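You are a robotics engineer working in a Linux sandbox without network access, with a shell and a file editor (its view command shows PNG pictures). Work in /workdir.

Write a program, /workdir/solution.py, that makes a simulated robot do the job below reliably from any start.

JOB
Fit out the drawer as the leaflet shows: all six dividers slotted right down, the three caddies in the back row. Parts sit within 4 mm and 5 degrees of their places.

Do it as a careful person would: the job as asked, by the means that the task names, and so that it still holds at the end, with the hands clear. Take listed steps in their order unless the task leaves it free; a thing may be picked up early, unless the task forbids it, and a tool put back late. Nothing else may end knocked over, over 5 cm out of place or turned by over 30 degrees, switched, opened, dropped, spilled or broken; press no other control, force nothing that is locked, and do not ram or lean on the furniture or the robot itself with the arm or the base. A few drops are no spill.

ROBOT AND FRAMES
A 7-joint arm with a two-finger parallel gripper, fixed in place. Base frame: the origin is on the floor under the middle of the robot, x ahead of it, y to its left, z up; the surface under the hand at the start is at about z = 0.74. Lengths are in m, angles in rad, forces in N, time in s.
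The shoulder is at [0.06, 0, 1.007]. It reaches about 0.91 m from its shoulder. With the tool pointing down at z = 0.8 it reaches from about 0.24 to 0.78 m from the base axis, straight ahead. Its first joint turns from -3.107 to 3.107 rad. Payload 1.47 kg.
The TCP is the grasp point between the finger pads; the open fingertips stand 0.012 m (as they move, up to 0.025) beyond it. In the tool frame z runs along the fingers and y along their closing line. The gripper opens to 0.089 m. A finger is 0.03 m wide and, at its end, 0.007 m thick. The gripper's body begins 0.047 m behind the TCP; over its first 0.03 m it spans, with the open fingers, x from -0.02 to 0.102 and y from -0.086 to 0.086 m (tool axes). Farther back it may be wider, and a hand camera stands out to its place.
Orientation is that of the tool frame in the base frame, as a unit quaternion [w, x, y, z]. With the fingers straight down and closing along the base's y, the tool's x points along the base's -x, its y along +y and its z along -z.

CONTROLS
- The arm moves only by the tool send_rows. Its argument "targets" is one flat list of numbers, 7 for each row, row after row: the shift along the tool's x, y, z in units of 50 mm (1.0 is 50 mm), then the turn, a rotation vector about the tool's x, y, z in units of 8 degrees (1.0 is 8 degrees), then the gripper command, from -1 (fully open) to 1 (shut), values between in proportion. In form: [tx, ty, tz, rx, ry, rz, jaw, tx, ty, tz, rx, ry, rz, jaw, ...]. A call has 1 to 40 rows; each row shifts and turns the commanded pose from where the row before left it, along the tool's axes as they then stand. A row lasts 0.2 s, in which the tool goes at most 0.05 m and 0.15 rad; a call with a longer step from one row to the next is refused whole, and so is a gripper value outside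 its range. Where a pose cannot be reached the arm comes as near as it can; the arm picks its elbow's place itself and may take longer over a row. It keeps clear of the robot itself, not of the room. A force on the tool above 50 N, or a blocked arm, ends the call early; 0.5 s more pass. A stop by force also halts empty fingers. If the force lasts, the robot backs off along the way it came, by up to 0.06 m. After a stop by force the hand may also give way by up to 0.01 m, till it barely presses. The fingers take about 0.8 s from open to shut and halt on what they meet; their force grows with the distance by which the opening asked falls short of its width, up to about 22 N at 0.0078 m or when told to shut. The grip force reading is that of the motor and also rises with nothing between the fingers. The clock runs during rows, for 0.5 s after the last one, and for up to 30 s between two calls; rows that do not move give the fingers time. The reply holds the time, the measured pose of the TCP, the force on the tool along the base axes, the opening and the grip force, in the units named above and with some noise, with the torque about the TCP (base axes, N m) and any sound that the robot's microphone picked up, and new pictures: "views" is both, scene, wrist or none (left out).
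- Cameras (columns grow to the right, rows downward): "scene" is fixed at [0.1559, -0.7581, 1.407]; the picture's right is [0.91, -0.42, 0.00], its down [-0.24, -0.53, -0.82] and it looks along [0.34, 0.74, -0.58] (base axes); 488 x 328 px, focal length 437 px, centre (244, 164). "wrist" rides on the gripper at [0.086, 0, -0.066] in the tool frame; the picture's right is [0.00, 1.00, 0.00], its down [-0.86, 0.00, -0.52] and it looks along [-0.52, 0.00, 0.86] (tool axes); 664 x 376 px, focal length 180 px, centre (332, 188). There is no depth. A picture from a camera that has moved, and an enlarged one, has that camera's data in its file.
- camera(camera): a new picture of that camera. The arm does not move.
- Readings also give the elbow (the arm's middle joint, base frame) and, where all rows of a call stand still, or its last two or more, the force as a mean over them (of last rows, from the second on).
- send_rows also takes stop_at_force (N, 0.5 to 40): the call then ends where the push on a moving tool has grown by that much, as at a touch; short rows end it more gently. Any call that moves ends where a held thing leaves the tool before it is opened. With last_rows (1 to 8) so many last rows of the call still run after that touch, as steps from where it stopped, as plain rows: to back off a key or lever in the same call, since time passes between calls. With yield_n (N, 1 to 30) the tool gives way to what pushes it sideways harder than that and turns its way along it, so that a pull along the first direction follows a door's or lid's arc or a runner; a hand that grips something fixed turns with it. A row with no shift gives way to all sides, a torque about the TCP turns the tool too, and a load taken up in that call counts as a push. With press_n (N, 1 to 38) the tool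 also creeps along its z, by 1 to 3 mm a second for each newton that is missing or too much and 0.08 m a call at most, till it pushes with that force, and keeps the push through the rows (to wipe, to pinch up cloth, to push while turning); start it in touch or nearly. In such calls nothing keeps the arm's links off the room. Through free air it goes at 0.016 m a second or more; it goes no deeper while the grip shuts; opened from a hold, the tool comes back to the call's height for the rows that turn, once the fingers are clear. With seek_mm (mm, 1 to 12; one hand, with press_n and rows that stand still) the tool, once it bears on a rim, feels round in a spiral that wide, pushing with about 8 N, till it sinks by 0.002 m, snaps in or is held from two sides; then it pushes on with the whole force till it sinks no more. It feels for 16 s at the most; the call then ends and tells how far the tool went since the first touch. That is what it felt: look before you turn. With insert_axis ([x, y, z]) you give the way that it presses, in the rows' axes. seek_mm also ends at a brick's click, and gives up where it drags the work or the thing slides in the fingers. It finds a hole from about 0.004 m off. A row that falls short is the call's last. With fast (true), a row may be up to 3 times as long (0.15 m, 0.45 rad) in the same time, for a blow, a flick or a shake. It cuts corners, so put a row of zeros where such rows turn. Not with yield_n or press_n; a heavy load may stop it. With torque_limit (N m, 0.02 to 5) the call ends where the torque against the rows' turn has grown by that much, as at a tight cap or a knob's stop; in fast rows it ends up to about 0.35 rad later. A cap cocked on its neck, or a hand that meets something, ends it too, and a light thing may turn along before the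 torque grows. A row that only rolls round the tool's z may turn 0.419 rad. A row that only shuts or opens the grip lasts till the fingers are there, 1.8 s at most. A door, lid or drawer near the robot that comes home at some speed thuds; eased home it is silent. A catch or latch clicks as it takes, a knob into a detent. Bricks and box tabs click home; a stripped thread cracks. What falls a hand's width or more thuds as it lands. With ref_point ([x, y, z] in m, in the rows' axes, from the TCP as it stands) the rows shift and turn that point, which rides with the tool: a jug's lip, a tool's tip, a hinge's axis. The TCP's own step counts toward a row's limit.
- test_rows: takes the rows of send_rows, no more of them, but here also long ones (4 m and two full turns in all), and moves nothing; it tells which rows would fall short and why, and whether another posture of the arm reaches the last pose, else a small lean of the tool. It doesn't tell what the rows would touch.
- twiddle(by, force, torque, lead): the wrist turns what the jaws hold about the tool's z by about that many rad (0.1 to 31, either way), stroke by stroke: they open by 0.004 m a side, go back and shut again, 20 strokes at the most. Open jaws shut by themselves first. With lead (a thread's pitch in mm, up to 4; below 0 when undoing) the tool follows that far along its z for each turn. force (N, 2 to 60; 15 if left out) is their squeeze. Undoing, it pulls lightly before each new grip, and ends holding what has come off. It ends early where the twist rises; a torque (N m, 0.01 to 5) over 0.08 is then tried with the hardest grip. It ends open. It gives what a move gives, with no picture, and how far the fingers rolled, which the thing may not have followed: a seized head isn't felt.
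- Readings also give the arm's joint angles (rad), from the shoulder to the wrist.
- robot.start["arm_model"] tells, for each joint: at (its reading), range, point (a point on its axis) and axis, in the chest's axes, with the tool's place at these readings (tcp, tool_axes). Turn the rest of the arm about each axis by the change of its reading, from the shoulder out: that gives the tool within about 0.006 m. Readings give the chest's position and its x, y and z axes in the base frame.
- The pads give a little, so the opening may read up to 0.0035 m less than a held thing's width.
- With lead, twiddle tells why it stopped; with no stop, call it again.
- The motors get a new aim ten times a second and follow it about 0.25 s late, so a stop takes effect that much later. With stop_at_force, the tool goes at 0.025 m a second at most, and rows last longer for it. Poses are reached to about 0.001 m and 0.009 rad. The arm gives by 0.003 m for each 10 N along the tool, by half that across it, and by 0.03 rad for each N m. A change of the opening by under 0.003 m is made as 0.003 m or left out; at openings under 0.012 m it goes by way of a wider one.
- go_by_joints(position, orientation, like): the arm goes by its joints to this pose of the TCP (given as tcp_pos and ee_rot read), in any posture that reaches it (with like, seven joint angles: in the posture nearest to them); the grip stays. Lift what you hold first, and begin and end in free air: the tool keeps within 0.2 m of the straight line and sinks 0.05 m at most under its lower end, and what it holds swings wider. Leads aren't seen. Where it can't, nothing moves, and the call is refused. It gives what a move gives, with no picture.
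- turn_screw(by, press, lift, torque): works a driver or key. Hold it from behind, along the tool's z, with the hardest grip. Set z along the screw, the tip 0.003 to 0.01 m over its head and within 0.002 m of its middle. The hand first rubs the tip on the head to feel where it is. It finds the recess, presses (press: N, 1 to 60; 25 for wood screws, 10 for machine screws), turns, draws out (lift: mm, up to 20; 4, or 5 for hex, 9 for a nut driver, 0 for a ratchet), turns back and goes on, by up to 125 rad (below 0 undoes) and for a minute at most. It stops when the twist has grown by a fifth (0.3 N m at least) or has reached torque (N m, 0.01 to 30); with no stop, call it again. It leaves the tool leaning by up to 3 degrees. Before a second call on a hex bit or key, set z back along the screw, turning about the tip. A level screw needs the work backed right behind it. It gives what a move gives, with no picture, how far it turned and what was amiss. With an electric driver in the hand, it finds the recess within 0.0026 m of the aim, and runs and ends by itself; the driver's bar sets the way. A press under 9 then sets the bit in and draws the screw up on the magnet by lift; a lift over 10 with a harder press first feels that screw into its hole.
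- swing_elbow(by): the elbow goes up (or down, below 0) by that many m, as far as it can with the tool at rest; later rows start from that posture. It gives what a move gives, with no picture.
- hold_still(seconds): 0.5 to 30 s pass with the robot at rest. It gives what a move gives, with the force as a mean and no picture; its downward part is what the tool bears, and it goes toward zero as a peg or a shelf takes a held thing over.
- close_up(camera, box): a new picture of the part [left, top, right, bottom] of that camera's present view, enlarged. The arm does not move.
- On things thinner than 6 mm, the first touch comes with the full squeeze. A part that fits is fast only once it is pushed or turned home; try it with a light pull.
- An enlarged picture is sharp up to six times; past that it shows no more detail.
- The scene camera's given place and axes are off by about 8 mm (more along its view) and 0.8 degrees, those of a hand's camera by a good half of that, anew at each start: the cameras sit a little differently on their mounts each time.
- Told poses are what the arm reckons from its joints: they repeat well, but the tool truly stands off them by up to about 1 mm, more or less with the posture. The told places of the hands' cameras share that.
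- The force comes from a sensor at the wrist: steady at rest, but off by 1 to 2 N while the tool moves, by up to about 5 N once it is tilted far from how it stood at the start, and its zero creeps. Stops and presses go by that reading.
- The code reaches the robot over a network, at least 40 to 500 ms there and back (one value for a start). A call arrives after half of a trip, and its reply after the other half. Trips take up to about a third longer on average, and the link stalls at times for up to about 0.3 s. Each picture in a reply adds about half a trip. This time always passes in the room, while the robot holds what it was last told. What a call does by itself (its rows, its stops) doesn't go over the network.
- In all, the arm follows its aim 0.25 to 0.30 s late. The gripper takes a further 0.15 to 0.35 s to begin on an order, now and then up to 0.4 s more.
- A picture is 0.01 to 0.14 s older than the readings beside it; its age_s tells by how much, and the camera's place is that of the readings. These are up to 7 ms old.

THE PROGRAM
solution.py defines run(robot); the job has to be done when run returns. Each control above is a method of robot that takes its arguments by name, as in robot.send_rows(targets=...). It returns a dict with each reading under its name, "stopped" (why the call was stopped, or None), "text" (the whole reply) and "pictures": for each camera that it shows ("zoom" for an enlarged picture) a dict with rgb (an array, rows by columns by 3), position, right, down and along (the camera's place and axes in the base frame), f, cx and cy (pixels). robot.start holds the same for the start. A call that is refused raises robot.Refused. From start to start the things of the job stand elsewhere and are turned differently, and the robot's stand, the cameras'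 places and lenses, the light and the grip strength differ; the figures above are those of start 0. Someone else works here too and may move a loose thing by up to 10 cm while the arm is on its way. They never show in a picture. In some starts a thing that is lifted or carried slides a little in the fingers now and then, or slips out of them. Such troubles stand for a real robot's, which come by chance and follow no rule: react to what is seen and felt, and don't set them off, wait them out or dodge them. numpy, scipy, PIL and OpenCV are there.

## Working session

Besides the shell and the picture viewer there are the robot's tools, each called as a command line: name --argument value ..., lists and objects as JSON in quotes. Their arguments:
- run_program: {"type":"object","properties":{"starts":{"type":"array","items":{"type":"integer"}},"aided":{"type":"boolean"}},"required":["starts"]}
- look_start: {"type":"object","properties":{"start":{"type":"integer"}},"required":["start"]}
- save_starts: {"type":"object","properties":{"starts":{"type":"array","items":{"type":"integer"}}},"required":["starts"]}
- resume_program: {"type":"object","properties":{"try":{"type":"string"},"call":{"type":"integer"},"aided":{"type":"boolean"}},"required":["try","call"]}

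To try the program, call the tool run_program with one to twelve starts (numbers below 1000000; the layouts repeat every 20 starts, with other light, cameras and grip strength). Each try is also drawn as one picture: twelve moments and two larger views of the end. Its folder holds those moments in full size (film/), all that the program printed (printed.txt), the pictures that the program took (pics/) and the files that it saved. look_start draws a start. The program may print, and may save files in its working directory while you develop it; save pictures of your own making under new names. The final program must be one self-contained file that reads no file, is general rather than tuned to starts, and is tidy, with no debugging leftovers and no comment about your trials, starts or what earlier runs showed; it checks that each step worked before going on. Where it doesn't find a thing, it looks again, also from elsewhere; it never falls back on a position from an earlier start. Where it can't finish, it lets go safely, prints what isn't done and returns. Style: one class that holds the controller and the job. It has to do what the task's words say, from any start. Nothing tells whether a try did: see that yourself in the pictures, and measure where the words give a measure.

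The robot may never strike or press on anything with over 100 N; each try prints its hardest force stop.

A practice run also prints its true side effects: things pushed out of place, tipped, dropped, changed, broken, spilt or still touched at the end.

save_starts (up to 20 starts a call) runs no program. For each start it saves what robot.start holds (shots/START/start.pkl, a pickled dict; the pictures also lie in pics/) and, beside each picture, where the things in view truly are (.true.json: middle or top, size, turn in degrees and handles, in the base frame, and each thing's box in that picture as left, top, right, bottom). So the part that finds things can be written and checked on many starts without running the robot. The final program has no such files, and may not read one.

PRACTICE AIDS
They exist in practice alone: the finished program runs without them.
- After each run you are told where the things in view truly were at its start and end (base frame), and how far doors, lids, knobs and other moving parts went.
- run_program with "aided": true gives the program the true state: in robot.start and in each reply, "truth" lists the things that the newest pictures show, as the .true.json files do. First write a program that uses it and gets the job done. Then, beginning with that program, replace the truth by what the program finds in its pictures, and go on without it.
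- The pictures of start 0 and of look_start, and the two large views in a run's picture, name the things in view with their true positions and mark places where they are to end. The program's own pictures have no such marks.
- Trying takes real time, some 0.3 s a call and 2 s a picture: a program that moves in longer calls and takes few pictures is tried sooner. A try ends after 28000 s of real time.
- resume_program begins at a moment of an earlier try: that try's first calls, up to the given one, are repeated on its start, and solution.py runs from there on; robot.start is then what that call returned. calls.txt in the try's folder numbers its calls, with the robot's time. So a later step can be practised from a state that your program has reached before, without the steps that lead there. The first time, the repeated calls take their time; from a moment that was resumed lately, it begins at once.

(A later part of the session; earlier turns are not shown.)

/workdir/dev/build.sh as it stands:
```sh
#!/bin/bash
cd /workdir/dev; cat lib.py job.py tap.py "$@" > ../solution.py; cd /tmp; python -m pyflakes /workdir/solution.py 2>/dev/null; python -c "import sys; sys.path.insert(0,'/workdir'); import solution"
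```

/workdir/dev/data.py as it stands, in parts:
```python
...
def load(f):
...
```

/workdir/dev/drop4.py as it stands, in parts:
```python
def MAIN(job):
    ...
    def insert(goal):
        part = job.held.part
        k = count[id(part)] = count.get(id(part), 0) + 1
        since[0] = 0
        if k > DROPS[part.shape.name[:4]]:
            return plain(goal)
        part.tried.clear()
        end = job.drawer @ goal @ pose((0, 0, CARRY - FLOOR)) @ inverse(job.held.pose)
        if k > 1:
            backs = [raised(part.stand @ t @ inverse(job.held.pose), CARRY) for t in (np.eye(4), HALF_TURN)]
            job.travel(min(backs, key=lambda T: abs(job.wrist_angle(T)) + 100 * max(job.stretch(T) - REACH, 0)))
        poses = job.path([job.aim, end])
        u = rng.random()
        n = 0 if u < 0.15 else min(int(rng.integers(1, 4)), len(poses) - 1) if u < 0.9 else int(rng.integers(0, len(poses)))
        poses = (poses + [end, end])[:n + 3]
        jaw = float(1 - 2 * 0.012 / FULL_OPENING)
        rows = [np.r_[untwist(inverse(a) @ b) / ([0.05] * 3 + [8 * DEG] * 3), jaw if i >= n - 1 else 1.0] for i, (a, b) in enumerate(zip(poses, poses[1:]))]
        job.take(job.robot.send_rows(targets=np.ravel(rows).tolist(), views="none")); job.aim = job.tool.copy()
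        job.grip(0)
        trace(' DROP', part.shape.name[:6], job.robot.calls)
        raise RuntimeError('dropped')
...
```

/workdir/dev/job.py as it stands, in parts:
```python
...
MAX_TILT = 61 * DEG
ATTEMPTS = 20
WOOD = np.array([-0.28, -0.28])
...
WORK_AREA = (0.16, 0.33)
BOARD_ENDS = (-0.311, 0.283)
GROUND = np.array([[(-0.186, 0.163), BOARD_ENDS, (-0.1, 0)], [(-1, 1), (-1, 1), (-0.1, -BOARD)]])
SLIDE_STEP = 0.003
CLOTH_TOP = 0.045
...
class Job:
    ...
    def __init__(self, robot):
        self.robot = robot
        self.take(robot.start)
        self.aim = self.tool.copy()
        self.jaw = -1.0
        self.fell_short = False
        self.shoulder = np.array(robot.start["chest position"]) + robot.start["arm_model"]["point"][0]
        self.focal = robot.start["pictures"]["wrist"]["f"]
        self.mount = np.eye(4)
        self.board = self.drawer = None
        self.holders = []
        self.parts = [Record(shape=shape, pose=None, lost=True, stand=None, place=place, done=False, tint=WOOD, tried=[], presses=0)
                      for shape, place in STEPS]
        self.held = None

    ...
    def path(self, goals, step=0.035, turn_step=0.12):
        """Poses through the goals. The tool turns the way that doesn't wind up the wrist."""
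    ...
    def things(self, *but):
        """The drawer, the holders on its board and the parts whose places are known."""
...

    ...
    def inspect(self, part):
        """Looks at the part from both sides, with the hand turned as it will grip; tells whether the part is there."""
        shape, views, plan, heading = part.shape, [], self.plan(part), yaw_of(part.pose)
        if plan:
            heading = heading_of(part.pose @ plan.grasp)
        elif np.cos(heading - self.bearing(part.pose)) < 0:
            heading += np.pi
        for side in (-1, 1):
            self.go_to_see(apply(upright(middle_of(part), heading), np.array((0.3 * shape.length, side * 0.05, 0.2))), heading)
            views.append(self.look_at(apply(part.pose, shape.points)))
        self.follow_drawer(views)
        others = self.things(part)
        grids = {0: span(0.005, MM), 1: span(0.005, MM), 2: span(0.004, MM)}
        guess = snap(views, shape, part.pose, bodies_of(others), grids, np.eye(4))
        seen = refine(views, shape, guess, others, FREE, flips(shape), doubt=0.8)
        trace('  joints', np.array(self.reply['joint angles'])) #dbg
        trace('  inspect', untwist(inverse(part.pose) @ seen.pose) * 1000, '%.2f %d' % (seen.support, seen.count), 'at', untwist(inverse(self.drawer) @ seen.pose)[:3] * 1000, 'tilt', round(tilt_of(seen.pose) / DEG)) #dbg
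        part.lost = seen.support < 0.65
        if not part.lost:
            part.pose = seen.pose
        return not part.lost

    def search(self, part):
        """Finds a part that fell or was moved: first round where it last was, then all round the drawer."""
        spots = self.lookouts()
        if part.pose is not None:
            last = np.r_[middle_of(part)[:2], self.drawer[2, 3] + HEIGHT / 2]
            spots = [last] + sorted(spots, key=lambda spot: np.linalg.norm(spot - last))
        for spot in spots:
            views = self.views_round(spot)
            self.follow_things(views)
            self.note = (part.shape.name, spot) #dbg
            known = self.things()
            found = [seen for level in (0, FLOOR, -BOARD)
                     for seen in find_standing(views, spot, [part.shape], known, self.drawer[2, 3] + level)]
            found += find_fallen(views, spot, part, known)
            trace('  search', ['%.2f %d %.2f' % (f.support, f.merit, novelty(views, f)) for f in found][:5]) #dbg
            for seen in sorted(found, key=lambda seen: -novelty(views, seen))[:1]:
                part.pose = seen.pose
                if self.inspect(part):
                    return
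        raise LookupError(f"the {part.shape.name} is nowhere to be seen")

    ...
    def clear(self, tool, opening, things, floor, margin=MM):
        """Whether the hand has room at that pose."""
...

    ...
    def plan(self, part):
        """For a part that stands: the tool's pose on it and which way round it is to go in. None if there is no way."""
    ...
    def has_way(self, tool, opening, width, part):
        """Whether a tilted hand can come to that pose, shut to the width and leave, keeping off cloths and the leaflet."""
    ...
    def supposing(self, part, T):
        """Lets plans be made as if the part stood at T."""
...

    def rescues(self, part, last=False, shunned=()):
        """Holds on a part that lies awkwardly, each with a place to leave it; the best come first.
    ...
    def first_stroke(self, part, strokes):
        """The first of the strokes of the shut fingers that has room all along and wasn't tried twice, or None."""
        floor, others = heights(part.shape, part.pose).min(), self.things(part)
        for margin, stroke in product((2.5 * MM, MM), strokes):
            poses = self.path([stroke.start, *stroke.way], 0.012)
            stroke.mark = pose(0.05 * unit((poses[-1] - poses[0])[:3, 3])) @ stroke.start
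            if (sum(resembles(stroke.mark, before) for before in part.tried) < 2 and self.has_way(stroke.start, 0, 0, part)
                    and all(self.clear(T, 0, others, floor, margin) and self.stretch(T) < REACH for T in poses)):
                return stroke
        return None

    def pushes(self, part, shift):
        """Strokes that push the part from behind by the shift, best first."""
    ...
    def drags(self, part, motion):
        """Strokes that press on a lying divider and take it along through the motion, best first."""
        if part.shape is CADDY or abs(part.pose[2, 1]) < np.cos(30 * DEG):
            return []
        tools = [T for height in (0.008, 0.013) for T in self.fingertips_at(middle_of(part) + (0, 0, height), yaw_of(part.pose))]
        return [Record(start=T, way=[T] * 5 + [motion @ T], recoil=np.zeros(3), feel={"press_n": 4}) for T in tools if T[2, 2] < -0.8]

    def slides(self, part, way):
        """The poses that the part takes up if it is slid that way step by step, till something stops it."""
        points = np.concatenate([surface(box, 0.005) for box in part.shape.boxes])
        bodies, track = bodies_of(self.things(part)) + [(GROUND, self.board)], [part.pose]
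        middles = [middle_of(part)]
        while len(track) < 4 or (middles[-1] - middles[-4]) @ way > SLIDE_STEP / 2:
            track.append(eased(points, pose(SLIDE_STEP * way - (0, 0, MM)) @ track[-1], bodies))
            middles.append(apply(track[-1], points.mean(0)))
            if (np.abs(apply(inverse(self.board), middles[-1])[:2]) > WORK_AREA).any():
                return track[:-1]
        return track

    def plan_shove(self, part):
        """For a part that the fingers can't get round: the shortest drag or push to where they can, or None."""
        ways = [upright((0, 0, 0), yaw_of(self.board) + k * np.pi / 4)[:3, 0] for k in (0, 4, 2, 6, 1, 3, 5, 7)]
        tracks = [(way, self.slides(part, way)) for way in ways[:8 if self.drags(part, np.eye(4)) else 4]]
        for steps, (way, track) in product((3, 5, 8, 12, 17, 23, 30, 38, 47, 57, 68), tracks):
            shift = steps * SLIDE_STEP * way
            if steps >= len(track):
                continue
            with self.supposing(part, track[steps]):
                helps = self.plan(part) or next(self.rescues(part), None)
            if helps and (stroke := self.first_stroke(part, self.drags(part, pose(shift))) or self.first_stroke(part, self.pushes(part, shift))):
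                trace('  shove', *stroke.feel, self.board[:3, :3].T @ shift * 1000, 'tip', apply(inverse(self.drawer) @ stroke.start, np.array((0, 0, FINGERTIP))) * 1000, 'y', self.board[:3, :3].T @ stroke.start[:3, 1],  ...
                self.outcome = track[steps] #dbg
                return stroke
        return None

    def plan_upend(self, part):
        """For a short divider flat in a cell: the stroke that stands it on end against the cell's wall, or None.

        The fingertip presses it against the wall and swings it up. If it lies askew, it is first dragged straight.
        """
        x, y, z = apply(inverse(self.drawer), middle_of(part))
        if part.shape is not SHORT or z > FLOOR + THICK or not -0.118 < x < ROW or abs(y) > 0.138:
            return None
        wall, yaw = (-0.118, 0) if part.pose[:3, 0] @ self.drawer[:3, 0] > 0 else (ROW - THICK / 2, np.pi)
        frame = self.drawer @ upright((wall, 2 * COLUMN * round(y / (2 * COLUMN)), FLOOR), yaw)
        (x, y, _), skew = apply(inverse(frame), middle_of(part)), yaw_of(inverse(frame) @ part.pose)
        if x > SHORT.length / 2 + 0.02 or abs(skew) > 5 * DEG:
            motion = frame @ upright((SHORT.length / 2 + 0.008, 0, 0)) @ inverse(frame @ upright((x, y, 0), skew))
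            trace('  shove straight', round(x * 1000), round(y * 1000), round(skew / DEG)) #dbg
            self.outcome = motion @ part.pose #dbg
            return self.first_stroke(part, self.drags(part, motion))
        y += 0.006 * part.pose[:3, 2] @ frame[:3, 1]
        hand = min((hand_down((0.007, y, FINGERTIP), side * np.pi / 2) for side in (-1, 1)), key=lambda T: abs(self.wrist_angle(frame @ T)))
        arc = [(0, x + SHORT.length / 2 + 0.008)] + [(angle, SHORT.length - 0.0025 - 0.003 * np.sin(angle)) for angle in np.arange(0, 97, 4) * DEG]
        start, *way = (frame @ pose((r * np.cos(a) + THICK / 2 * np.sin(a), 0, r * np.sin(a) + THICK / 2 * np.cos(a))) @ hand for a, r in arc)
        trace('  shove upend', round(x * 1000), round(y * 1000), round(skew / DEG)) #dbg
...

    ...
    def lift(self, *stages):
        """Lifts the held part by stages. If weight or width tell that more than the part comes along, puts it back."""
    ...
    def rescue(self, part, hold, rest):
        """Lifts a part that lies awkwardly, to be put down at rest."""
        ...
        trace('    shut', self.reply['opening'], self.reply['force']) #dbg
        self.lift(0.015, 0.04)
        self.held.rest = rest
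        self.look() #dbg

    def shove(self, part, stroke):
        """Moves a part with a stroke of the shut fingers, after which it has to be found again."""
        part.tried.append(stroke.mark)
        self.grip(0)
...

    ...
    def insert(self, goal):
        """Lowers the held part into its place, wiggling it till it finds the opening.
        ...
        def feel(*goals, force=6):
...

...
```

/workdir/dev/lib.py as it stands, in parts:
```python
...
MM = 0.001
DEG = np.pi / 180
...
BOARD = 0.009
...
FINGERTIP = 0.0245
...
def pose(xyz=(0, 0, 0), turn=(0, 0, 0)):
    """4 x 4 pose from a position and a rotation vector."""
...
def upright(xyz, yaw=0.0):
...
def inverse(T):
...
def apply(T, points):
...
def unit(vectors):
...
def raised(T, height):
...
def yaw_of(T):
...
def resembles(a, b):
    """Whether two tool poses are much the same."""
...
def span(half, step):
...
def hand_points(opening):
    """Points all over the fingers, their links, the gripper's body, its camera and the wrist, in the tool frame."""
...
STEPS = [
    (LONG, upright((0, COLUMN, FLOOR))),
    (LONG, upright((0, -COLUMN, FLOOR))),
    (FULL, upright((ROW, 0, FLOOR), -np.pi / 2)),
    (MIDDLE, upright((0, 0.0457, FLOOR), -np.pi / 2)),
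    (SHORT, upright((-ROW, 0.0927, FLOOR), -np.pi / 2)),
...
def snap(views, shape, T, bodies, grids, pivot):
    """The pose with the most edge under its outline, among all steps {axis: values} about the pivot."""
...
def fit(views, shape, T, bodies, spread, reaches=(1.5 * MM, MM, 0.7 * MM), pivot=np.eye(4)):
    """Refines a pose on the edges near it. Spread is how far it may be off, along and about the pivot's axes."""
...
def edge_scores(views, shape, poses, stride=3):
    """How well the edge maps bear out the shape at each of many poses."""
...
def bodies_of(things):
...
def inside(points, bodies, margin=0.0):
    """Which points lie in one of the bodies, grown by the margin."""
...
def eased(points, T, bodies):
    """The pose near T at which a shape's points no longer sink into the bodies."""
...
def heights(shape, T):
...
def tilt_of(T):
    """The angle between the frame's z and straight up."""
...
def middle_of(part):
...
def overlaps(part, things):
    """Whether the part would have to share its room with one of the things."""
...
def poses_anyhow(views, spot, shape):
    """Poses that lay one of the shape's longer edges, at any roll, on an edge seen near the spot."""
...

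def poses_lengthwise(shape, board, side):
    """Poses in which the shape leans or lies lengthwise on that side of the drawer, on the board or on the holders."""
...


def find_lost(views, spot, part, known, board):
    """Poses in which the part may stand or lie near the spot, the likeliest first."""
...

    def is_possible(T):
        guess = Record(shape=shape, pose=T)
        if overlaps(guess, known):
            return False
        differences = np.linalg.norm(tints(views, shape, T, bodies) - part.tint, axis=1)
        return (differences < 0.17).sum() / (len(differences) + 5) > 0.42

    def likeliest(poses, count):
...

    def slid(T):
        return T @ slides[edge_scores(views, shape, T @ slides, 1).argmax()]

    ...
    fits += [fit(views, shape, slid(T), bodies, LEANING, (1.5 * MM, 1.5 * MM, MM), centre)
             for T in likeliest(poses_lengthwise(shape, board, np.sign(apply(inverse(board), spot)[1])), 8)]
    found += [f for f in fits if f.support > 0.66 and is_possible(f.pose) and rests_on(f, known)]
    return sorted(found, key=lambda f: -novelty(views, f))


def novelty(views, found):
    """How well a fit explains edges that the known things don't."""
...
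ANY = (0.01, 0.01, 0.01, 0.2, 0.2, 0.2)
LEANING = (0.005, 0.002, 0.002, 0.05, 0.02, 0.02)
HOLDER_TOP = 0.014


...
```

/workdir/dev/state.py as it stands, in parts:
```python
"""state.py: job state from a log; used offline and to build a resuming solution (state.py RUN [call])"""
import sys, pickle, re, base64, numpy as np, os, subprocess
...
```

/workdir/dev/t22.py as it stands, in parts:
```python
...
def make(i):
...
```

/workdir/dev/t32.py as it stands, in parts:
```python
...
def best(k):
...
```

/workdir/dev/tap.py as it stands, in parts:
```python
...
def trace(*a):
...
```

```bash
cd /workdir/dev; python - <<'EOF'
s=open('lib.py').read()
a=s.index('def poses_lengthwise('); b=s.index('def find_lost(')
new='''def poses_lengthwise(views, spot, shape, board):
    """Poses in which the shape leans or lies beside the drawer, on the board or the holders, each slid to fit best."""
    x, y, _ = apply(inverse(board), spot)
    rolls = [pose(turn=(roll, 0, 0)) for roll in span(90 * DEG, 6 * DEG)]
    rests = np.array([raised(T, level - heights(shape, T).min()) for T in rolls for level in (0, HOLDER_TOP)])
    across = np.concatenate([pose((x, np.copysign(lane, y), 0)) @ rests for lane in np.arange(0.15, 0.28, 0.002)])
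    poses = np.array([board @ pose((along, 0, 0)) @ across for along in span(0.078, 0.006)])
    scores = np.array([edge_scores(views, shape, row) for row in poses])
    return poses[scores.argmax(0), np.arange(len(across))]


'''
s=s[:a]+new+s[b:]
s=s.replace("poses_lengthwise(shape, board, np.sign(apply(inverse(board), spot)[1])), 8)","poses_lengthwise(views, spot, shape, board), 10)")
open('lib.py','w').write(s)
EOF
time python t30.py 13 31 38 48 49 55 57 58 68 167 191 192 194 195 204
```

```text
13 039_start0 277 short  near [ -72. -181.   40.] [(1.0, 0.87, 316.0, 0.41), (1.0, 0.87, 316.0, 0.41)]
31 039_start4 74 long d near [ -7. 199.  28.] [(1.0, 0.87, 366.0, 0.68)]
38 039_start5 74 long d near [ -6. 199.  27.] [(1.0, 0.92, 494.0, 0.72), (1.0, 0.92, 494.0, 0.72)]
48 046_start1 42 long d near [ -7. 169.  25.] [(1.0, 0.78, 333.0, 0.42)]
49 046_start1 48 long d near [ -7. 169.  25.] [(1.0, 0.83, 348.0, 0.31), (1.0, 0.84, 346.0, 0.31)]
55 046_start10 111 long d near [ -5. 168.  26.] [(2.0, 0.81, 324.0, 0.62)]
57 046_start10 134 long d near [  5. 167.  24.] [(2.0, 0.86, 327.0, 0.39), (2.0, 0.86, 327.0, 0.39), (24.0, 0.65, 295.0, 0.27)]
58 046_start10 144 long d near [  5. 167.  24.] [(1.0, 0.77, 281.0, 0.43), (1.0, 0.76, 294.0, 0.43), (24.0, 0.57, 320.0, 0.17)]
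68 046_start12 205 full-w near [-13. 188.  28.] [(1.0, 0.98, 582.0, 1.15), (6.0, 0.73, 440.0, 0.74), (3.0, 0.66, 412.0, 0.6)]
167 046_start5 844 middle near [ -39. -164.   28.] [(15.0, 0.69, 201.0, 0.26), (15.0, 0.72, 207.0, 0.26), (3.0, 0.75, 143.0, 0.25)]
191 046_start7 674 middle near [ -13. -163.   28.] [(0.0, 0.69, 325.0, 0.3), (1.0, 0.73, 344.0, 0.29), (0.0, 0.71, 335.0, 0.28)]
192 046_start7 684 middle near [ -13. -163.   28.] [(1.0, 0.83, 400.0, 0.47)]
194 046_start7 707 middle near [ -96. -164.   28.] [(1.0, 0.83, 407.0, 0.49), (1.0, 0.83, 407.0, 0.49), (1.0, 0.83, 400.0, 0.48)]
195 046_start7 713 middle near [ -95. -164.   28.] [(1.0, 0.85, 264.0, 0.38), (4.0, 0.73, 175.0, 0.23)]
204 046_start7 782 middle near [ -96. -164.   28.] [(1.0, 0.85, 262.0, 0.38), (4.0, 0.74, 172.0, 0.23), (4.0, 0.74, 172.0, 0.23)]
14 of 15 cpu/case 16.2
real	2m13.901s
user	4m2.903s
sys	0m1.321s
```

```bash
cd /workdir/dev; python - <<'EOF'
s=open('lib.py').read()
a=s.index('    def slid(T):'); b=s.index('    found += [f for f in fits if f.support > 0.66 and is_possible')
new='''    def polished(T, spread, reach):
        for _ in range(2):
            T = fit(views, shape, T, bodies, spread, (reach, 1.5 * MM), centre).pose
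            T = T @ slides[edge_scores(views, shape, T @ slides, 1).argmax()]
        return fit(views, shape, T, bodies, spread, (1.5 * MM, MM), centre)

    fits = [polished(T, ANY, 3 * MM) for T in likeliest(poses_anyhow(views, spot, shape), 14)]
    fits += [polished(T, LEANING, 1.5 * MM) for T in likeliest(poses_lengthwise(views, spot, shape, board), 10)]
'''
s=s[:a]+new+s[b:]
open('lib.py','w').write(s)
EOF
time python t30.py 13 31 38 48 49 55 57 58 68 167 191 192 194 195 204
```

```text
13 039_start0 277 short  near [ -72. -181.   40.] [(1.0, 0.87, 317.0, 0.41), (1.0, 0.87, 315.0, 0.41)]
31 039_start4 74 long d near [ -7. 199.  28.] [(1.0, 0.86, 364.0, 0.68)]
38 039_start5 74 long d near [ -6. 199.  27.] [(1.0, 0.92, 495.0, 0.72), (1.0, 0.92, 494.0, 0.72)]
48 046_start1 42 long d near [ -7. 169.  25.] [(1.0, 0.77, 331.0, 0.41)]
49 046_start1 48 long d near [ -7. 169.  25.] [(1.0, 0.83, 345.0, 0.31), (1.0, 0.84, 346.0, 0.31)]
55 046_start10 111 long d near [ -5. 168.  26.] [(2.0, 0.8, 323.0, 0.62)]
57 046_start10 134 long d near [  5. 167.  24.] [(2.0, 0.86, 327.0, 0.39), (2.0, 0.86, 327.0, 0.39), (24.0, 0.65, 295.0, 0.27)]
58 046_start10 144 long d near [  5. 167.  24.] [(1.0, 0.77, 288.0, 0.43), (1.0, 0.77, 283.0, 0.43), (24.0, 0.57, 320.0, 0.17)]
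68 046_start12 205 full-w near [-13. 188.  28.] [(1.0, 0.98, 581.0, 1.15), (6.0, 0.71, 425.0, 0.72), (2.0, 0.66, 411.0, 0.6)]
167 046_start5 844 middle near [ -39. -164.   28.] [(15.0, 0.69, 198.0, 0.28), (15.0, 0.69, 197.0, 0.28), (15.0, 0.69, 197.0, 0.28)]
191 046_start7 674 middle near [ -13. -163.   28.] [(1.0, 0.73, 345.0, 0.29), (0.0, 0.68, 320.0, 0.28), (0.0, 0.69, 325.0, 0.28)]
192 046_start7 684 middle near [ -13. -163.   28.] [(1.0, 0.83, 401.0, 0.47)]
194 046_start7 707 middle near [ -96. -164.   28.] [(1.0, 0.82, 409.0, 0.48), (1.0, 0.82, 398.0, 0.48), (1.0, 0.82, 398.0, 0.48)]
195 046_start7 713 middle near [ -95. -164.   28.] [(1.0, 0.86, 263.0, 0.38), (4.0, 0.73, 171.0, 0.23)]
204 046_start7 782 middle near [ -96. -164.   28.] [(1.0, 0.85, 265.0, 0.38), (4.0, 0.75, 174.0, 0.23), (4.0, 0.73, 171.0, 0.22)]
14 of 15 cpu/case 15.6
real	2m3.243s
user	3m53.428s
sys	0m1.245s
```

```bash
cd /workdir/dev; sed -i "s/P=S.poses_lengthwise(sh,board,.*/P=S.poses_lengthwise(V,d['spot'],sh,board)/" t33.py; python t33.py 167; python t32.py 167; grep -n -A14 "DROP middle 841" ../runs/046_start5/trace.txt | cut -c1-170
```

```text
true [ -40.19 -162.77   26.43 -356.44   -1.7     3.81] [0.17] 4092
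0 [ -43. -163.   28. -314.] 0.12 0.39 -> err 2 sup 0.55 nov 0.25
1 [ -49. -166.   28. -209.] 0.11 0.35 -> err 3 sup 0.43 nov 0.19
2 [ -43. -162.   42. -209.] 0.11 0.33 -> err 15 sup 0.50 nov 0.15
3 [ -49. -160.   28. -209.] 0.10 0.30 -> err 4 sup 0.54 nov 0.17
4 [ -43. -165.   42. -314.] 0.10 0.28 -> err 13 sup 0.46 nov 0.11
5 [ -37. -163.   28. -105.] 0.10 0.29 -> err 4 sup 0.44 nov 0.13
7 [ -49. -159.   42. -105.] 0.09 0.29 -> err 14 sup 0.39 nov 0.11
8 [ -25. -162.   42.    0.] 0.09 0.26 -> err 16 sup 0.34 nov 0.10
9 [ -43. -161.   27. -419.] 0.09 0.27 -> err 3 sup 0.75 nov 0.25
10 [ -61. -195.   12. 1257.] 0.09 0.30 -> err 35 sup 0.32 nov 0.09
11 [ -61. -195.    9. 1361.] 0.09 0.29 -> err 38 sup 0.44 nov 0.14
12 [ -61. -196.    6. 1466.] 0.09 0.28 -> err 40 sup 0.42 nov 0.12
13 [ -25. -194.   14. 1152.] 0.09 0.29 -> err 33 sup 0.32 nov 0.09
14 [ -19. -191.   19.  942.] 0.08 0.26 -> err 30 sup 0.30 nov 0.08
15 [ -19. -189.   21.  838.] 0.08 0.26 -> err 35 sup 0.24 nov 0.06
16 [  -91.  -196.     3. -1571.] 0.08 0.22 -> err 64 sup 0.30 nov 0.06
17 [ -25. -164.   28. -209.] 0.08 0.24 -> err 3 sup 0.60 nov 0.15
19 [ -13. -187.   23.  733.] 0.08 0.21 -> err 36 sup 0.28 nov 0.06
167 [ -44.63 -162.91   13.36] 15 0.6947368421052632 198
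459: DROP middle 841
460-! trouble 2737.9 middle divider dropped
461-    drawer [ 0.04 -0.   -0.38  0.09 -0.39  0.1 ] 0.92 820 [0.05 0.05 0.07]
462-  search ['0.73 83 0.07', '0.69 97 0.24', '0.70 102 0.25', '0.69 96 0.24', '0.68 94 0.24']
463-    drawer [ 0.05 -0.03  0.02 -0.04 -0.13  0.15] 0.98 129 [0.26 0.14 0.32]
464-  joints [-0.3  -0.53 -0.08  2.9   0.11  0.54 -0.46]
465-  inspect [-3.84 -0.7   4.42  6.78  1.47  1.72] 0.65 135 at [ -39.12 -169.45   -9.68] tilt 15
466-    drawer [ 0.18  0.03 -0.36  0.51 -0.4   0.27] 0.96 531 [0.15 0.14 0.28]
467-  search ['0.68 124 0.43', '0.70 137 0.36', '0.70 133 0.36']
468-    drawer [ 0.06  0.05 -0.22 -0.01  0.03  0.33] 0.92 143 [0.27 0.14 0.33]
469-  joints [-0.38 -0.59 -0.02  2.88  0.15  0.61 -0.52]
470-  inspect [ 0.16  5.35 -4.66  5.46 -3.7  -5.8 ] 0.51 97 at [ -39.91 -176.84   -3.24] tilt 27
471-    drawer [ 0.07 -0.02 -0.15  0.36 -0.44 -0.36] 0.76 1038 [0.07 0.05 0.09]
472-  search []
473-    drawer [ 0.19 -0.02 -0.19 -0.03 -1.03 -0.42] 0.97 748 [0.12 0.07 0.16]
```

View /workdir/v/a.png

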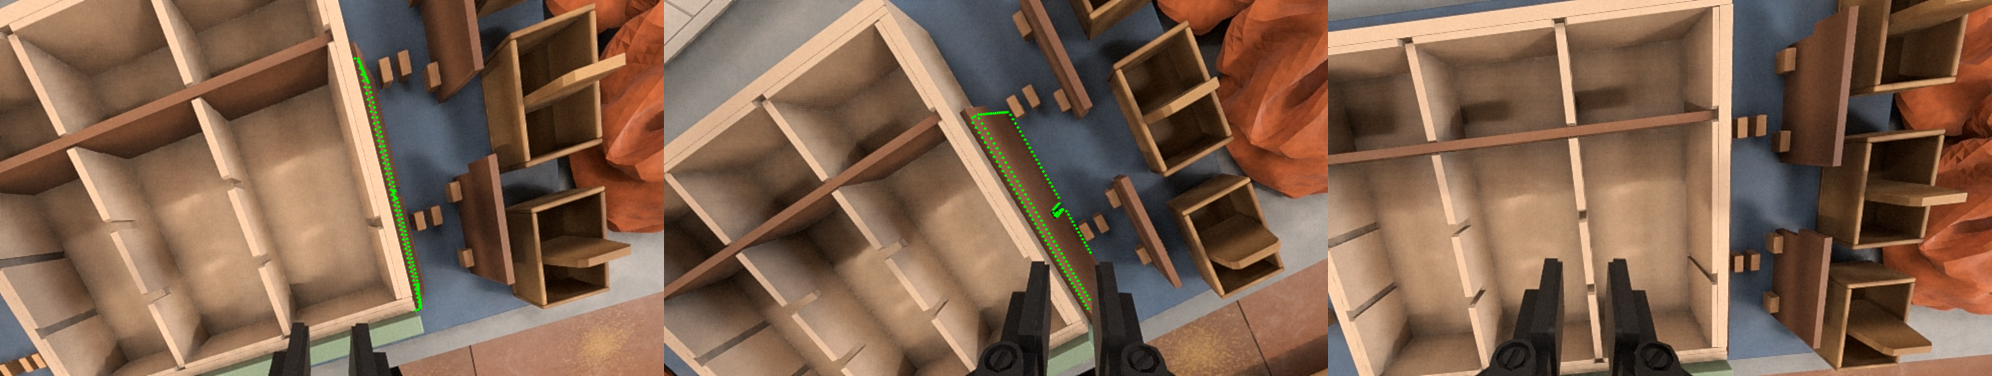

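```bash
cd /workdir/dev; python - <<'EOF'
s=open('lib.py').read(); j=open('job.py').read()
g='''BOARD_ENDS = (-0.311, 0.283)
GROUND = np.array([[(-0.186, 0.163), BOARD_ENDS, (-0.1, 0)], [(-1, 1), (-1, 1), (-0.1, -BOARD)]])
'''
assert g in j
j=j.replace(g,''); s=s.replace("HOLDER_TOP = 0.014\n","HOLDER_TOP = 0.014\n"+g)
s=s.replace('''        guess = Record(shape=shape, pose=T)
        if overlaps(guess, known):
            return False
''','''        if overlaps(Record(shape=shape, pose=T), known) or inside(apply(T, shape.edges[:, 0]), [(GROUND, board)], -tolerance).any():
            return False
''').replace("def is_possible(T):","def is_possible(T, tolerance=0.01):")
s=s.replace('''    fits += [polished(T, LEANING, 1.5 * MM) for T in likeliest(poses_lengthwise(views, spot, shape, board), 10)]
''','''    grids = {0: span(0.004, MM), 1: span(0.003, MM), 2: span(0.002, MM), 3: span(0.09, 0.03)}
    fits += [polished(snap(views, shape, T, bodies, grids, centre), LEANING, 1.5 * MM)
             for T in likeliest(poses_lengthwise(views, spot, shape, board), 10)]
''').replace("f.support > 0.66 and is_possible(f.pose) and","f.support > 0.66 and is_possible(f.pose, 0.005) and")
open('lib.py','w').write(s)
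a=j.index("            known = self.things()\n            found = [seen for level"); b=j.index("                part.pose = seen.pose\n                if self.inspect(part):")
j=j[:a]+'''            found = find_lost(views, spot, part, self.things(), self.board)
            trace('  search', ['%.2f %d %.2f' % (f.support, f.merit, novelty(views, f)) for f in found][:5]) #dbg
            if found:
                part.pose = found[0].pose
'''+j[b+len("                part.pose = seen.pose\n"):]
open('job.py','w').write(j)
EOF
grep -n -A18 "def search" job.py; time python t30.py 13 31 38 48 49 55 57 58 68 167 191 192 194 195 204
```

```text
324:    def search(self, part):
325-        """Finds a part that fell or was moved: first round where it last was, then all round the drawer."""
326-        spots = self.lookouts()
327-        if part.pose is not None:
328-            last = np.r_[middle_of(part)[:2], self.drawer[2, 3] + HEIGHT / 2]
329-            spots = [last] + sorted(spots, key=lambda spot: np.linalg.norm(spot - last))
330-        for spot in spots:
331-            views = self.views_round(spot)
332-            self.follow_things(views)
333-            self.note = (part.shape.name, spot) #dbg
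334-            found = find_lost(views, spot, part, self.things(), self.board)
335-            trace('  search', ['%.2f %d %.2f' % (f.support, f.merit, novelty(views, f)) for f in found][:5]) #dbg
336-            if found:
337-                part.pose = found[0].pose
338-                if self.inspect(part):
339-                    return
340-        raise LookupError(f"the {part.shape.name} is nowhere to be seen")
341-
342-    def follow_things(self, views):
13 039_start0 277 short  near [ -72. -181.   40.] [(1.0, 0.87, 317.0, 0.41), (1.0, 0.87, 315.0, 0.41)]
31 039_start4 74 long d near [ -7. 199.  28.] [(1.0, 0.87, 366.0, 0.68), (1.0, 0.86, 365.0, 0.68), (1.0, 0.86, 365.0, 0.68)]
38 039_start5 74 long d near [ -6. 199.  27.] [(1.0, 0.92, 495.0, 0.72), (1.0, 0.92, 494.0, 0.72), (1.0, 0.92, 494.0, 0.72)]
48 046_start1 42 long d near [ -7. 169.  25.] [(1.0, 0.77, 331.0, 0.41), (1.0, 0.77, 330.0, 0.41)]
49 046_start1 48 long d near [ -7. 169.  25.] [(1.0, 0.84, 346.0, 0.31), (1.0, 0.83, 345.0, 0.31), (1.0, 0.83, 345.0, 0.31)]
55 046_start10 111 long d near [ -5. 168.  26.] [(2.0, 0.8, 323.0, 0.62), (2.0, 0.8, 322.0, 0.62), (2.0, 0.79, 315.0, 0.6)]
57 046_start10 134 long d near [  5. 167.  24.] [(2.0, 0.86, 327.0, 0.39), (2.0, 0.86, 327.0, 0.39), (2.0, 0.86, 327.0, 0.39)]
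58 046_start10 144 long d near [  5. 167.  24.] [(1.0, 0.77, 288.0, 0.43), (1.0, 0.77, 284.0, 0.43), (1.0, 0.77, 283.0, 0.43)]
68 046_start12 205 full-w near [-13. 188.  28.] [(1.0, 0.98, 582.0, 1.15), (1.0, 0.98, 581.0, 1.15), (1.0, 0.98, 581.0, 1.15)]
167 046_start5 844 middle near [ -39. -164.   28.] [(2.0, 0.93, 299.0, 0.5), (5.0, 0.69, 214.0, 0.25), (4.0, 0.7, 217.0, 0.25)]
191 046_start7 674 middle near [ -13. -163.   28.] [(1.0, 0.73, 345.0, 0.29), (1.0, 0.73, 345.0, 0.29), (0.0, 0.68, 320.0, 0.28)]
192 046_start7 684 middle near [ -13. -163.   28.] [(1.0, 0.83, 401.0, 0.47), (1.0, 0.83, 400.0, 0.47), (3.0, 0.73, 266.0, 0.28)]
194 046_start7 707 middle near [ -96. -164.   28.] [(1.0, 0.82, 409.0, 0.48), (1.0, 0.82, 398.0, 0.48), (1.0, 0.82, 397.0, 0.48)]
195 046_start7 713 middle near [ -95. -164.   28.] [(1.0, 0.85, 264.0, 0.38), (4.0, 0.73, 174.0, 0.23), (4.0, 0.68, 129.0, 0.21)]
204 046_start7 782 middle near [ -96. -164.   28.] [(4.0, 0.75, 174.0, 0.23), (4.0, 0.74, 174.0, 0.23), (2.0, 0.67, 205.0, 0.2)]
15 of 15 cpu/case 16.1
real	2m6.931s
user	4m0.990s
sys	0m1.237s
```

```bash
cd /workdir/dev; python - <<'EOF'
j=open('job.py').read()
def rep(a,b):
    global j
    assert j.count(a)==1,(a,j.count(a))
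    j=j.replace(a,b)
rep('''        """The first of the strokes of the shut fingers that has room all along and wasn't tried twice, or None."""
        floor, others = heights(part.shape, part.pose).min(), self.things(part)
        for margin, stroke in product((2.5 * MM, MM), strokes):
            poses = self.path([stroke.start, *stroke.way], 0.012)
            stroke.mark = pose(0.05 * unit((poses[-1] - poses[0])[:3, 3])) @ stroke.start
            if (sum(resembles(stroke.mark, before) for before in part.tried) < 2 and self.has_way(stroke.start, 0, 0, part)
''','''        """The first of the strokes of the shut fingers that has room all along, or None.

        Strokes of one kind are tried in one direction from one place no more than twice.
        """
        floor, others = heights(part.shape, part.pose).min(), self.things(part)
        for margin, stroke in product((2.5 * MM, MM), strokes):
            poses = self.path([stroke.start, *stroke.way], 0.012)
            stroke.mark = np.r_[middle_of(part) / 0.02, 2 * unit((poses[-1] - poses[0])[:3, 3]), stroke.feel.get("press_n", 0)]
            if (sum(np.linalg.norm(stroke.mark - before) < 1 for before in part.strokes) < 2 and self.has_way(stroke.start, 0, 0, part)
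''')
rep("part.tried.append(stroke.mark)","part.strokes.append(stroke.mark)")
rep("tried=[], presses=0)","tried=[], strokes=[], presses=0)")
rep("for T in tools if T[2, 2] < -0.8]","for T in tools if T[2, 2] < -0.95]")
rep('''        bodies, track = bodies_of(self.things(part)) + [(GROUND, self.board)], [part.pose]
        middles = [middle_of(part)]
''','''        bodies = bodies_of(self.things(part)) + [(GROUND, self.board)]
        track, middles = [eased(points, part.pose, bodies)], [middle_of(part)]
''')
rep("SLIDE_STEP = 0.003","SLIDE_STEP = 0.0025")
rep("ATTEMPTS = 20","ATTEMPTS = 30")
a=j.index("    def plan_shove("); b=j.index("    def plan_upend(")
j=j[:a]+'''    def plan_shove(self, part):
        """For a part that the fingers can't get round: the shortest push, or else drag, to where they can, or None."""
        ways = [upright((0, 0, 0), yaw_of(self.board) + k * np.pi / 4)[:3, 0] for k in (0, 4, 2, 6, 1, 3, 5, 7)]
        tracks = [self.slides(part, way) for way in ways[:8 if self.drags(part, np.eye(4)) else 4]]

        @lru_cache(None)
        def helps(k, steps):
            with self.supposing(part, tracks[k][steps]):
                return bool(self.plan(part) or next(self.rescues(part), None))

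        for by_push, steps, (k, track) in product((True, False), (4, 8, 14, 20, 28, 36, 46, 56, 68, 82), enumerate(tracks)):
            if steps < len(track) and (k < 4 or not by_push) and helps(k, steps):
                shift = steps * SLIDE_STEP * ways[k]
                if stroke := self.first_stroke(part, self.pushes(part, shift) if by_push else self.drags(part, pose(shift))):
                    trace('  shove', *stroke.feel, self.board[:3, :3].T @ shift * 1000, 'tip', apply(inverse(self.drawer) @ stroke.start, np.array((0, 0, FINGERTIP))) * 1000, 'y', self.board[:3, :3].T @ stroke.start[:3, 1], 'lean', round(180 - tilt_of(stroke.start) / DEG), 'to', apply(inverse(self.drawer), track[steps][:3, 3]) * 1000, round(tilt_of(track[steps]) / DEG)) #dbg
                    self.outcome = track[steps] #dbg
                    return stroke
        return None

'''+j[b:]
rep("        self.lift(0.015, 0.04)\n","        self.lift(0.015, 0.04, 0.075)\n")
open('job.py','w').write(j)
for f in ('state.py','sim.py','t22.py'):
    t=open(f).read(); print(f,t.count('tried=[]')); open(f,'w').write(t.replace('tried=[],','tried=[], strokes=[],'))
t=open('drop4.py').read(); open('drop4.py','w').write(t.replace("part.tried.clear()","part.tried.clear(); part.strokes.clear()"))
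EOF
./build.sh; cat t22.py; grep -n "tried" sim.py t2[2-5].py t19.py
```

```text
state.py 1
sim.py 0
t22.py 1
"""t22.py [ids | k=N | fails]: offline planner coverage on simulated drops"""
import sys, time, numpy as np, os, pickle, json, glob
sys.path.insert(0,'/workdir'); sys.path.insert(0,'/workdir/dev')
import data, sim
os.chdir('/tmp')
import solution as S
VERB=[False]
S.trace=lambda *a: VERB[0] and print('     ',*a)
DR=[]
for n in range(20):
    t=[x for f in sorted(glob.glob(f'/workdir/shots/{n}/pics/*.true.json')) for x in next(v for v in json.load(open(f)).values() if isinstance(v,list) and (not v or isinstance(v[0],dict)))]
    DR.append(data.true_drawer(t))
D=pickle.load(open('/workdir/dev/simdrops.pkl','rb'))
def make(i):
    d=D[i]; k=d['k']; j=S.Job.__new__(S.Job); j.drawer=j.board=DR[i%20]; j.shoulder=np.array([.06,0,1.007]); j.held=None; j.holders=[]; j.parts=[]
    for n,((sh,place),(_,st)) in enumerate(zip(S.STEPS,sim.KIT)):
        j.parts.append(S.Record(shape=sh,pose=j.drawer@(place if n<k else d['pose'] if n==k else st),lost=False,stand=j.drawer@st,place=place,done=n<k,tried=[], strokes=[],presses=0))
        if sh is not S.CADDY: j.holders.append(S.Record(shape=S.holder_shape(sh),pose=j.drawer@st))
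    j.aim=j.tool=S.raised(j.drawer@S.hand_down((0,0,0),0),.25); j.reachable=lambda *g: True
    return j,j.parts[k]
def describe(j,part):
    L=S.inverse(j.drawer)@part.pose
    return '%s mid %s x %s z %s r %.2f'%(part.shape.name[:5],np.round(S.apply(S.inverse(j.drawer),S.middle_of(part))*1000),np.round(L[:3,0],2),np.round(L[:3,2],2),np.hypot(*part.pose[:2,3]))
def solve(i):
    j,part=make(i); desc=describe(j,part); seq=''; t=time.time(); worst=0
    if VERB[0]: print(i,desc)
    for n in range(8):
        t1=time.time()
        if j.is_slotted(part) or j.plan(part): seq+='.'; break
        if r:=j.plan_rescue(part): part.pose=r[2].settled; seq+='R' if j.cost<1000 else 'r'
        elif r:=j.plan_upend(part) or j.plan_shove(part): part.pose=j.outcome; seq+='D' if 'press_n' in r.feel else 'S' if len(r.way)==1 else 'U'
        elif hasattr(j,'plan_room') and (r:=j.plan_room(part)): r[0].pose=r[2].settled; seq+='M'
        else: seq+='X'; break
        worst=max(worst,time.time()-t1)
    return i,seq,desc,max(worst,time.time()-t1)
if __name__=='__main__':
    from multiprocessing import Pool
    import collections
    a=sys.argv[1:]
    if a and a[0].isdigit():
        VERB[0]=True
        for i in a: print(solve(int(i))[1::2])
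        sys.exit()
    old=pickle.load(open('/tmp/t22.pkl','rb')) if a else {}
    ids=[i for i in range(len(D)) if not a or (a[0]=='fails' and old[i][0][-1]!='.') or (a[0]=='odd' and old[i][0].strip('R.')) or (a[0].startswith('k=') and str(D[i]['k']) in a[0][2:])]
    with Pool(2) as p: res=p.map(solve,ids,1)
    for i,*r in res: old[i]=r
    pickle.dump(old,open('/tmp/t22.pkl','wb'))
    for k in range(9): print(k,dict(collections.Counter(old[i][0] for i in old if D[i]['k']==k).most_common()))
    print('fail',sum(v[0][-1]!='.' for v in old.values()),'of',len(old),'worst time %.0f'%max(v[2] for v in old.values()))
t22.py:17:        j.parts.append(S.Record(shape=sh,pose=j.drawer@(place if n<k else d['pose'] if n==k else st),lost=False,stand=j.drawer@st,place=place,done=n<k,tried=[], strokes=[],presses=0))
```

```bash
cd /workdir/dev; python - <<'EOF'
j=open('job.py').read()
a='''        for by_push, steps, (k, track) in product((True, False), (4, 8, 14, 20, 28, 36, 46, 56, 68, 82), enumerate(tracks)):
            if steps < len(track) and (k < 4 or not by_push) and helps(k, steps):
'''
b='''        options = product((4, 8, 14, 20, 28, 36, 46, 56, 68, 82), (True, False), enumerate(tracks))
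        for steps, by_push, (k, track) in sorted(options, key=lambda option: option[0] - 40 * option[1]):
            if steps < len(track) and (k < 4 or not by_push) and helps(k, steps):
'''
assert a in j
j=j.replace(a,b).replace('"""For a part that the fingers can\'t get round: the shortest push, or else drag, to where they can, or None."""','"""For a part that the fingers can\'t get round: a short push, or else a drag, to where they can, or None."""')
open('job.py','w').write(j)
EOF
./build.sh; export OMP_NUM_THREADS=1 OPENBLAS_NUM_THREADS=1; python -c "
import pickle; o=pickle.load(open('/tmp/t22.pkl','rb')); print(sum(bool(v[0].strip('R.')) for v in o.values()), sum(v[2] for v in o.values() if v[0].strip('R.')))"; cp /tmp/t22.pkl /tmp/t22_old.pkl; time timeout 570 python t22.py odd
```

```text
76 861.519433259964
0 {'SR.': 17, 'R.': 17, '.': 5, 'SRR.': 1}
1 {'R.': 13, '.': 10, 'SR.': 9, 'RR.': 6, 'SRR.': 2}
2 {'R.': 23, '.': 9, 'RR.': 6, 'SRR.': 1, 'SR.': 1}
3 {'R.': 14, '.': 10, 'SR.': 9, 'RR.': 7}
4 {'RR.': 9, 'R.': 8, 'DUR.': 6, 'SRR.': 5, '.': 5, 'SR.': 5, 'S.': 1, 'DX': 1}
5 {'SRR.': 12, '.': 9, 'R.': 8, 'RR.': 5, 'DRR.': 3, 'MMMX': 1, 'MR.': 1, 'SR.': 1}
6 {'.': 27, 'R.': 13}
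7 {'.': 31, 'R.': 9}
8 {'.': 25, 'R.': 15}
fail 2 of 360 worst time 105
real	8m30.590s
user	16m37.641s
sys	0m2.516s
```

```bash
cd /workdir/dev; export OMP_NUM_THREADS=1 OPENBLAS_NUM_THREADS=1; python - <<'EOF'
import pickle
o=pickle.load(open('/tmp/t22.pkl','rb')); p=pickle.load(open('/tmp/t22_old.pkl','rb'))
for i,v in o.items():
    if v[0][-1]!='.' or 'M' in v[0] or 'D' in v[0]: print(i,v[0],p[i][0],v[1])
EOF
```

```text
161 DUR. DUR. short mid [-41. -88.   9.] x [ 1.   -0.09  0.  ] z [ 0.09  1.   -0.  ] r 0.56
179 DUR. DUR. short mid [-37. -93.   9.] x [ 0.95 -0.3   0.  ] z [-0.3  -0.95 -0.  ] r 0.56
180 DX DDRR. short mid [-54.   1.   9.] x [0.98 0.17 0.  ] z [-0.17  0.98 -0.  ] r 0.41
181 DUR. DUR. short mid [-45. -92.   9.] x [ 0.96 -0.3   0.  ] z [-0.3  -0.96 -0.  ] r 0.55
186 DUR. DUR. short mid [-54. -94.   9.] x [ 0.95 -0.3   0.  ] z [ 0.3   0.95 -0.  ] r 0.37
189 DUR. DUR. short mid [-49. -96.   9.] x [ 0.94 -0.35  0.  ] z [ 0.35  0.94 -0.  ] r 0.44
192 DUR. DUR. short mid [-53. -93.   9.] x [ 0.99 -0.11  0.  ] z [ 0.11  0.99 -0.  ] r 0.50
210 MMMX DRR. short mid [  23. -183.   12.] x [ 0.98 -0.04  0.19] z [0.04 1.   0.  ] r 0.67
212 DRR. DRR. short mid [  41. -229.   19.] x [ 1.   -0.   -0.05] z [ 0.01 -0.95  0.31] r 0.63
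216 DRR. DRR. short mid [  25. -203.   13.] x [0.83 0.55 0.08] z [ 0.52 -0.83  0.2 ] r 0.66
227 MR. SR. short mid [  72. -230.   27.] x [ 0.94  0.32 -0.14] z [ 0.33 -0.68  0.66] r 0.76
232 DRR. DRR. short mid [  54. -185.   13.] x [0.99 0.17 0.  ] z [-0.16  0.91 -0.38] r 0.65
```

```bash
cd /workdir/dev; export OMP_NUM_THREADS=1 OPENBLAS_NUM_THREADS=1; sed -i 's/for T in tools if T\[2, 2\] < -0.95\]/for T in tools if T[2, 2] < -0.8]/' job.py; ./build.sh; python t22.py 180 210 | cut -c1-200
```

```text
180 short mid [-54.   1.   9.] x [0.98 0.17 0.  ] z [-0.17  0.98 -0.  ] r 0.41
        shove straight 64 1 10
        shove upend 57 6 0
('DX', 2.2243783473968506)
210 short mid [  23. -183.   12.] x [ 0.98 -0.04  0.19] z [0.04 1.   0.  ] r 0.67
        rescue cost -19 rest tilt 0 [-48.6 227.    0. ] w 6 open 0.014 tilts [0, 0] tcp [ 0.   0.  68.5] z [ 0.  0. -1.]
        rescue cost -5 rest tilt 0 [ 0. 47. 62.] w 55 open 0.063 tilts [15, 15] tcp [ 0.   -3.21 33.33] z [-0.   -0.26 -0.97]
        rescue cost -21 rest tilt 0 [-128. -284.    0.] w 55 open 0.063 tilts [0, 0] tcp [  0.  -18.   32.9] z [ 0.  0. -1.]
('MMMX', 3.805981159210205)
```

```bash
cd /workdir/dev; export OMP_NUM_THREADS=1 OPENBLAS_NUM_THREADS=1; cat > /tmp/d.py <<'EOF'
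import sys; sys.path.insert(0,'/workdir/dev')
from t22 import *
j,part=make(180); j.plan_upend(part); part.pose=j.outcome
fs=j.first_stroke
def dbg(part,strokes):
    st=strokes[0]; print('way',j.has_way(st.start,0,0,part))
    for T in j.path([st.start,*st.way],0.012):
        P=S.apply(T,S.hand_points(0)); 
        for t in j.things(part):
            m=S.inside(P,S.bodies_of([t]),S.MM)
            if m.any(): print(t.shape.name,np.round(S.apply(S.inverse(j.drawer),P[m][0])*1000),np.round(S.hand_points(0)[m][0]*1000))
        if P[:,2].min()<=S.heights(part.shape,part.pose).min(): print('floor')
    P=S.apply(st.start,S.hand_points(0))
    for t in j.things():
        m=S.inside(P,S.bodies_of([t]),S.MM)
        if m.any(): print('start',t.shape.name,np.round(S.apply(S.inverse(j.drawer),P[m][0])*1000),np.round(S.hand_points(0)[m][0]*1000))
    return fs(part,strokes)
j.first_stroke=dbg; j.plan_upend(part)
EOF
python /tmp/d.py; python - <<'EOF'
import pickle,sys
sys.path.insert(0,'/workdir/dev'); import sim
print([ (s.name,p[:3,3]) for s,p in sim.S.STEPS[3:5]] if hasattr(sim,'S') else '')
EOF
```

```text
way False
middle divider [ 2. -9. 17.] [-15.  -0.  16.]
middle divider [-4. -9. 17.] [-15.   3.  16.]
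middle divider [-3. -9. 54.] [-15.  14. -20.]
middle divider [-3. -9. 61.] [-15.  14. -20.]
middle divider [-4. -9. 62.] [-15.  14. -16.]
start middle divider [ 2. -9. 17.] [-15.  -0.  16.]
[('middle divider', array([0.    , 0.0457, 0.006 ])), ('short divider', array([-0.058 ,  0.0927,  0.006 ]))]
```

```bash
cd /workdir/dev; sed -i 's/^DROPS = .*/DROPS = dict(long=1, full=1, midd=2, shor=2, cadd=0)/' drop4.py; ./build.sh drop4.py
```

```text
(no output)
```

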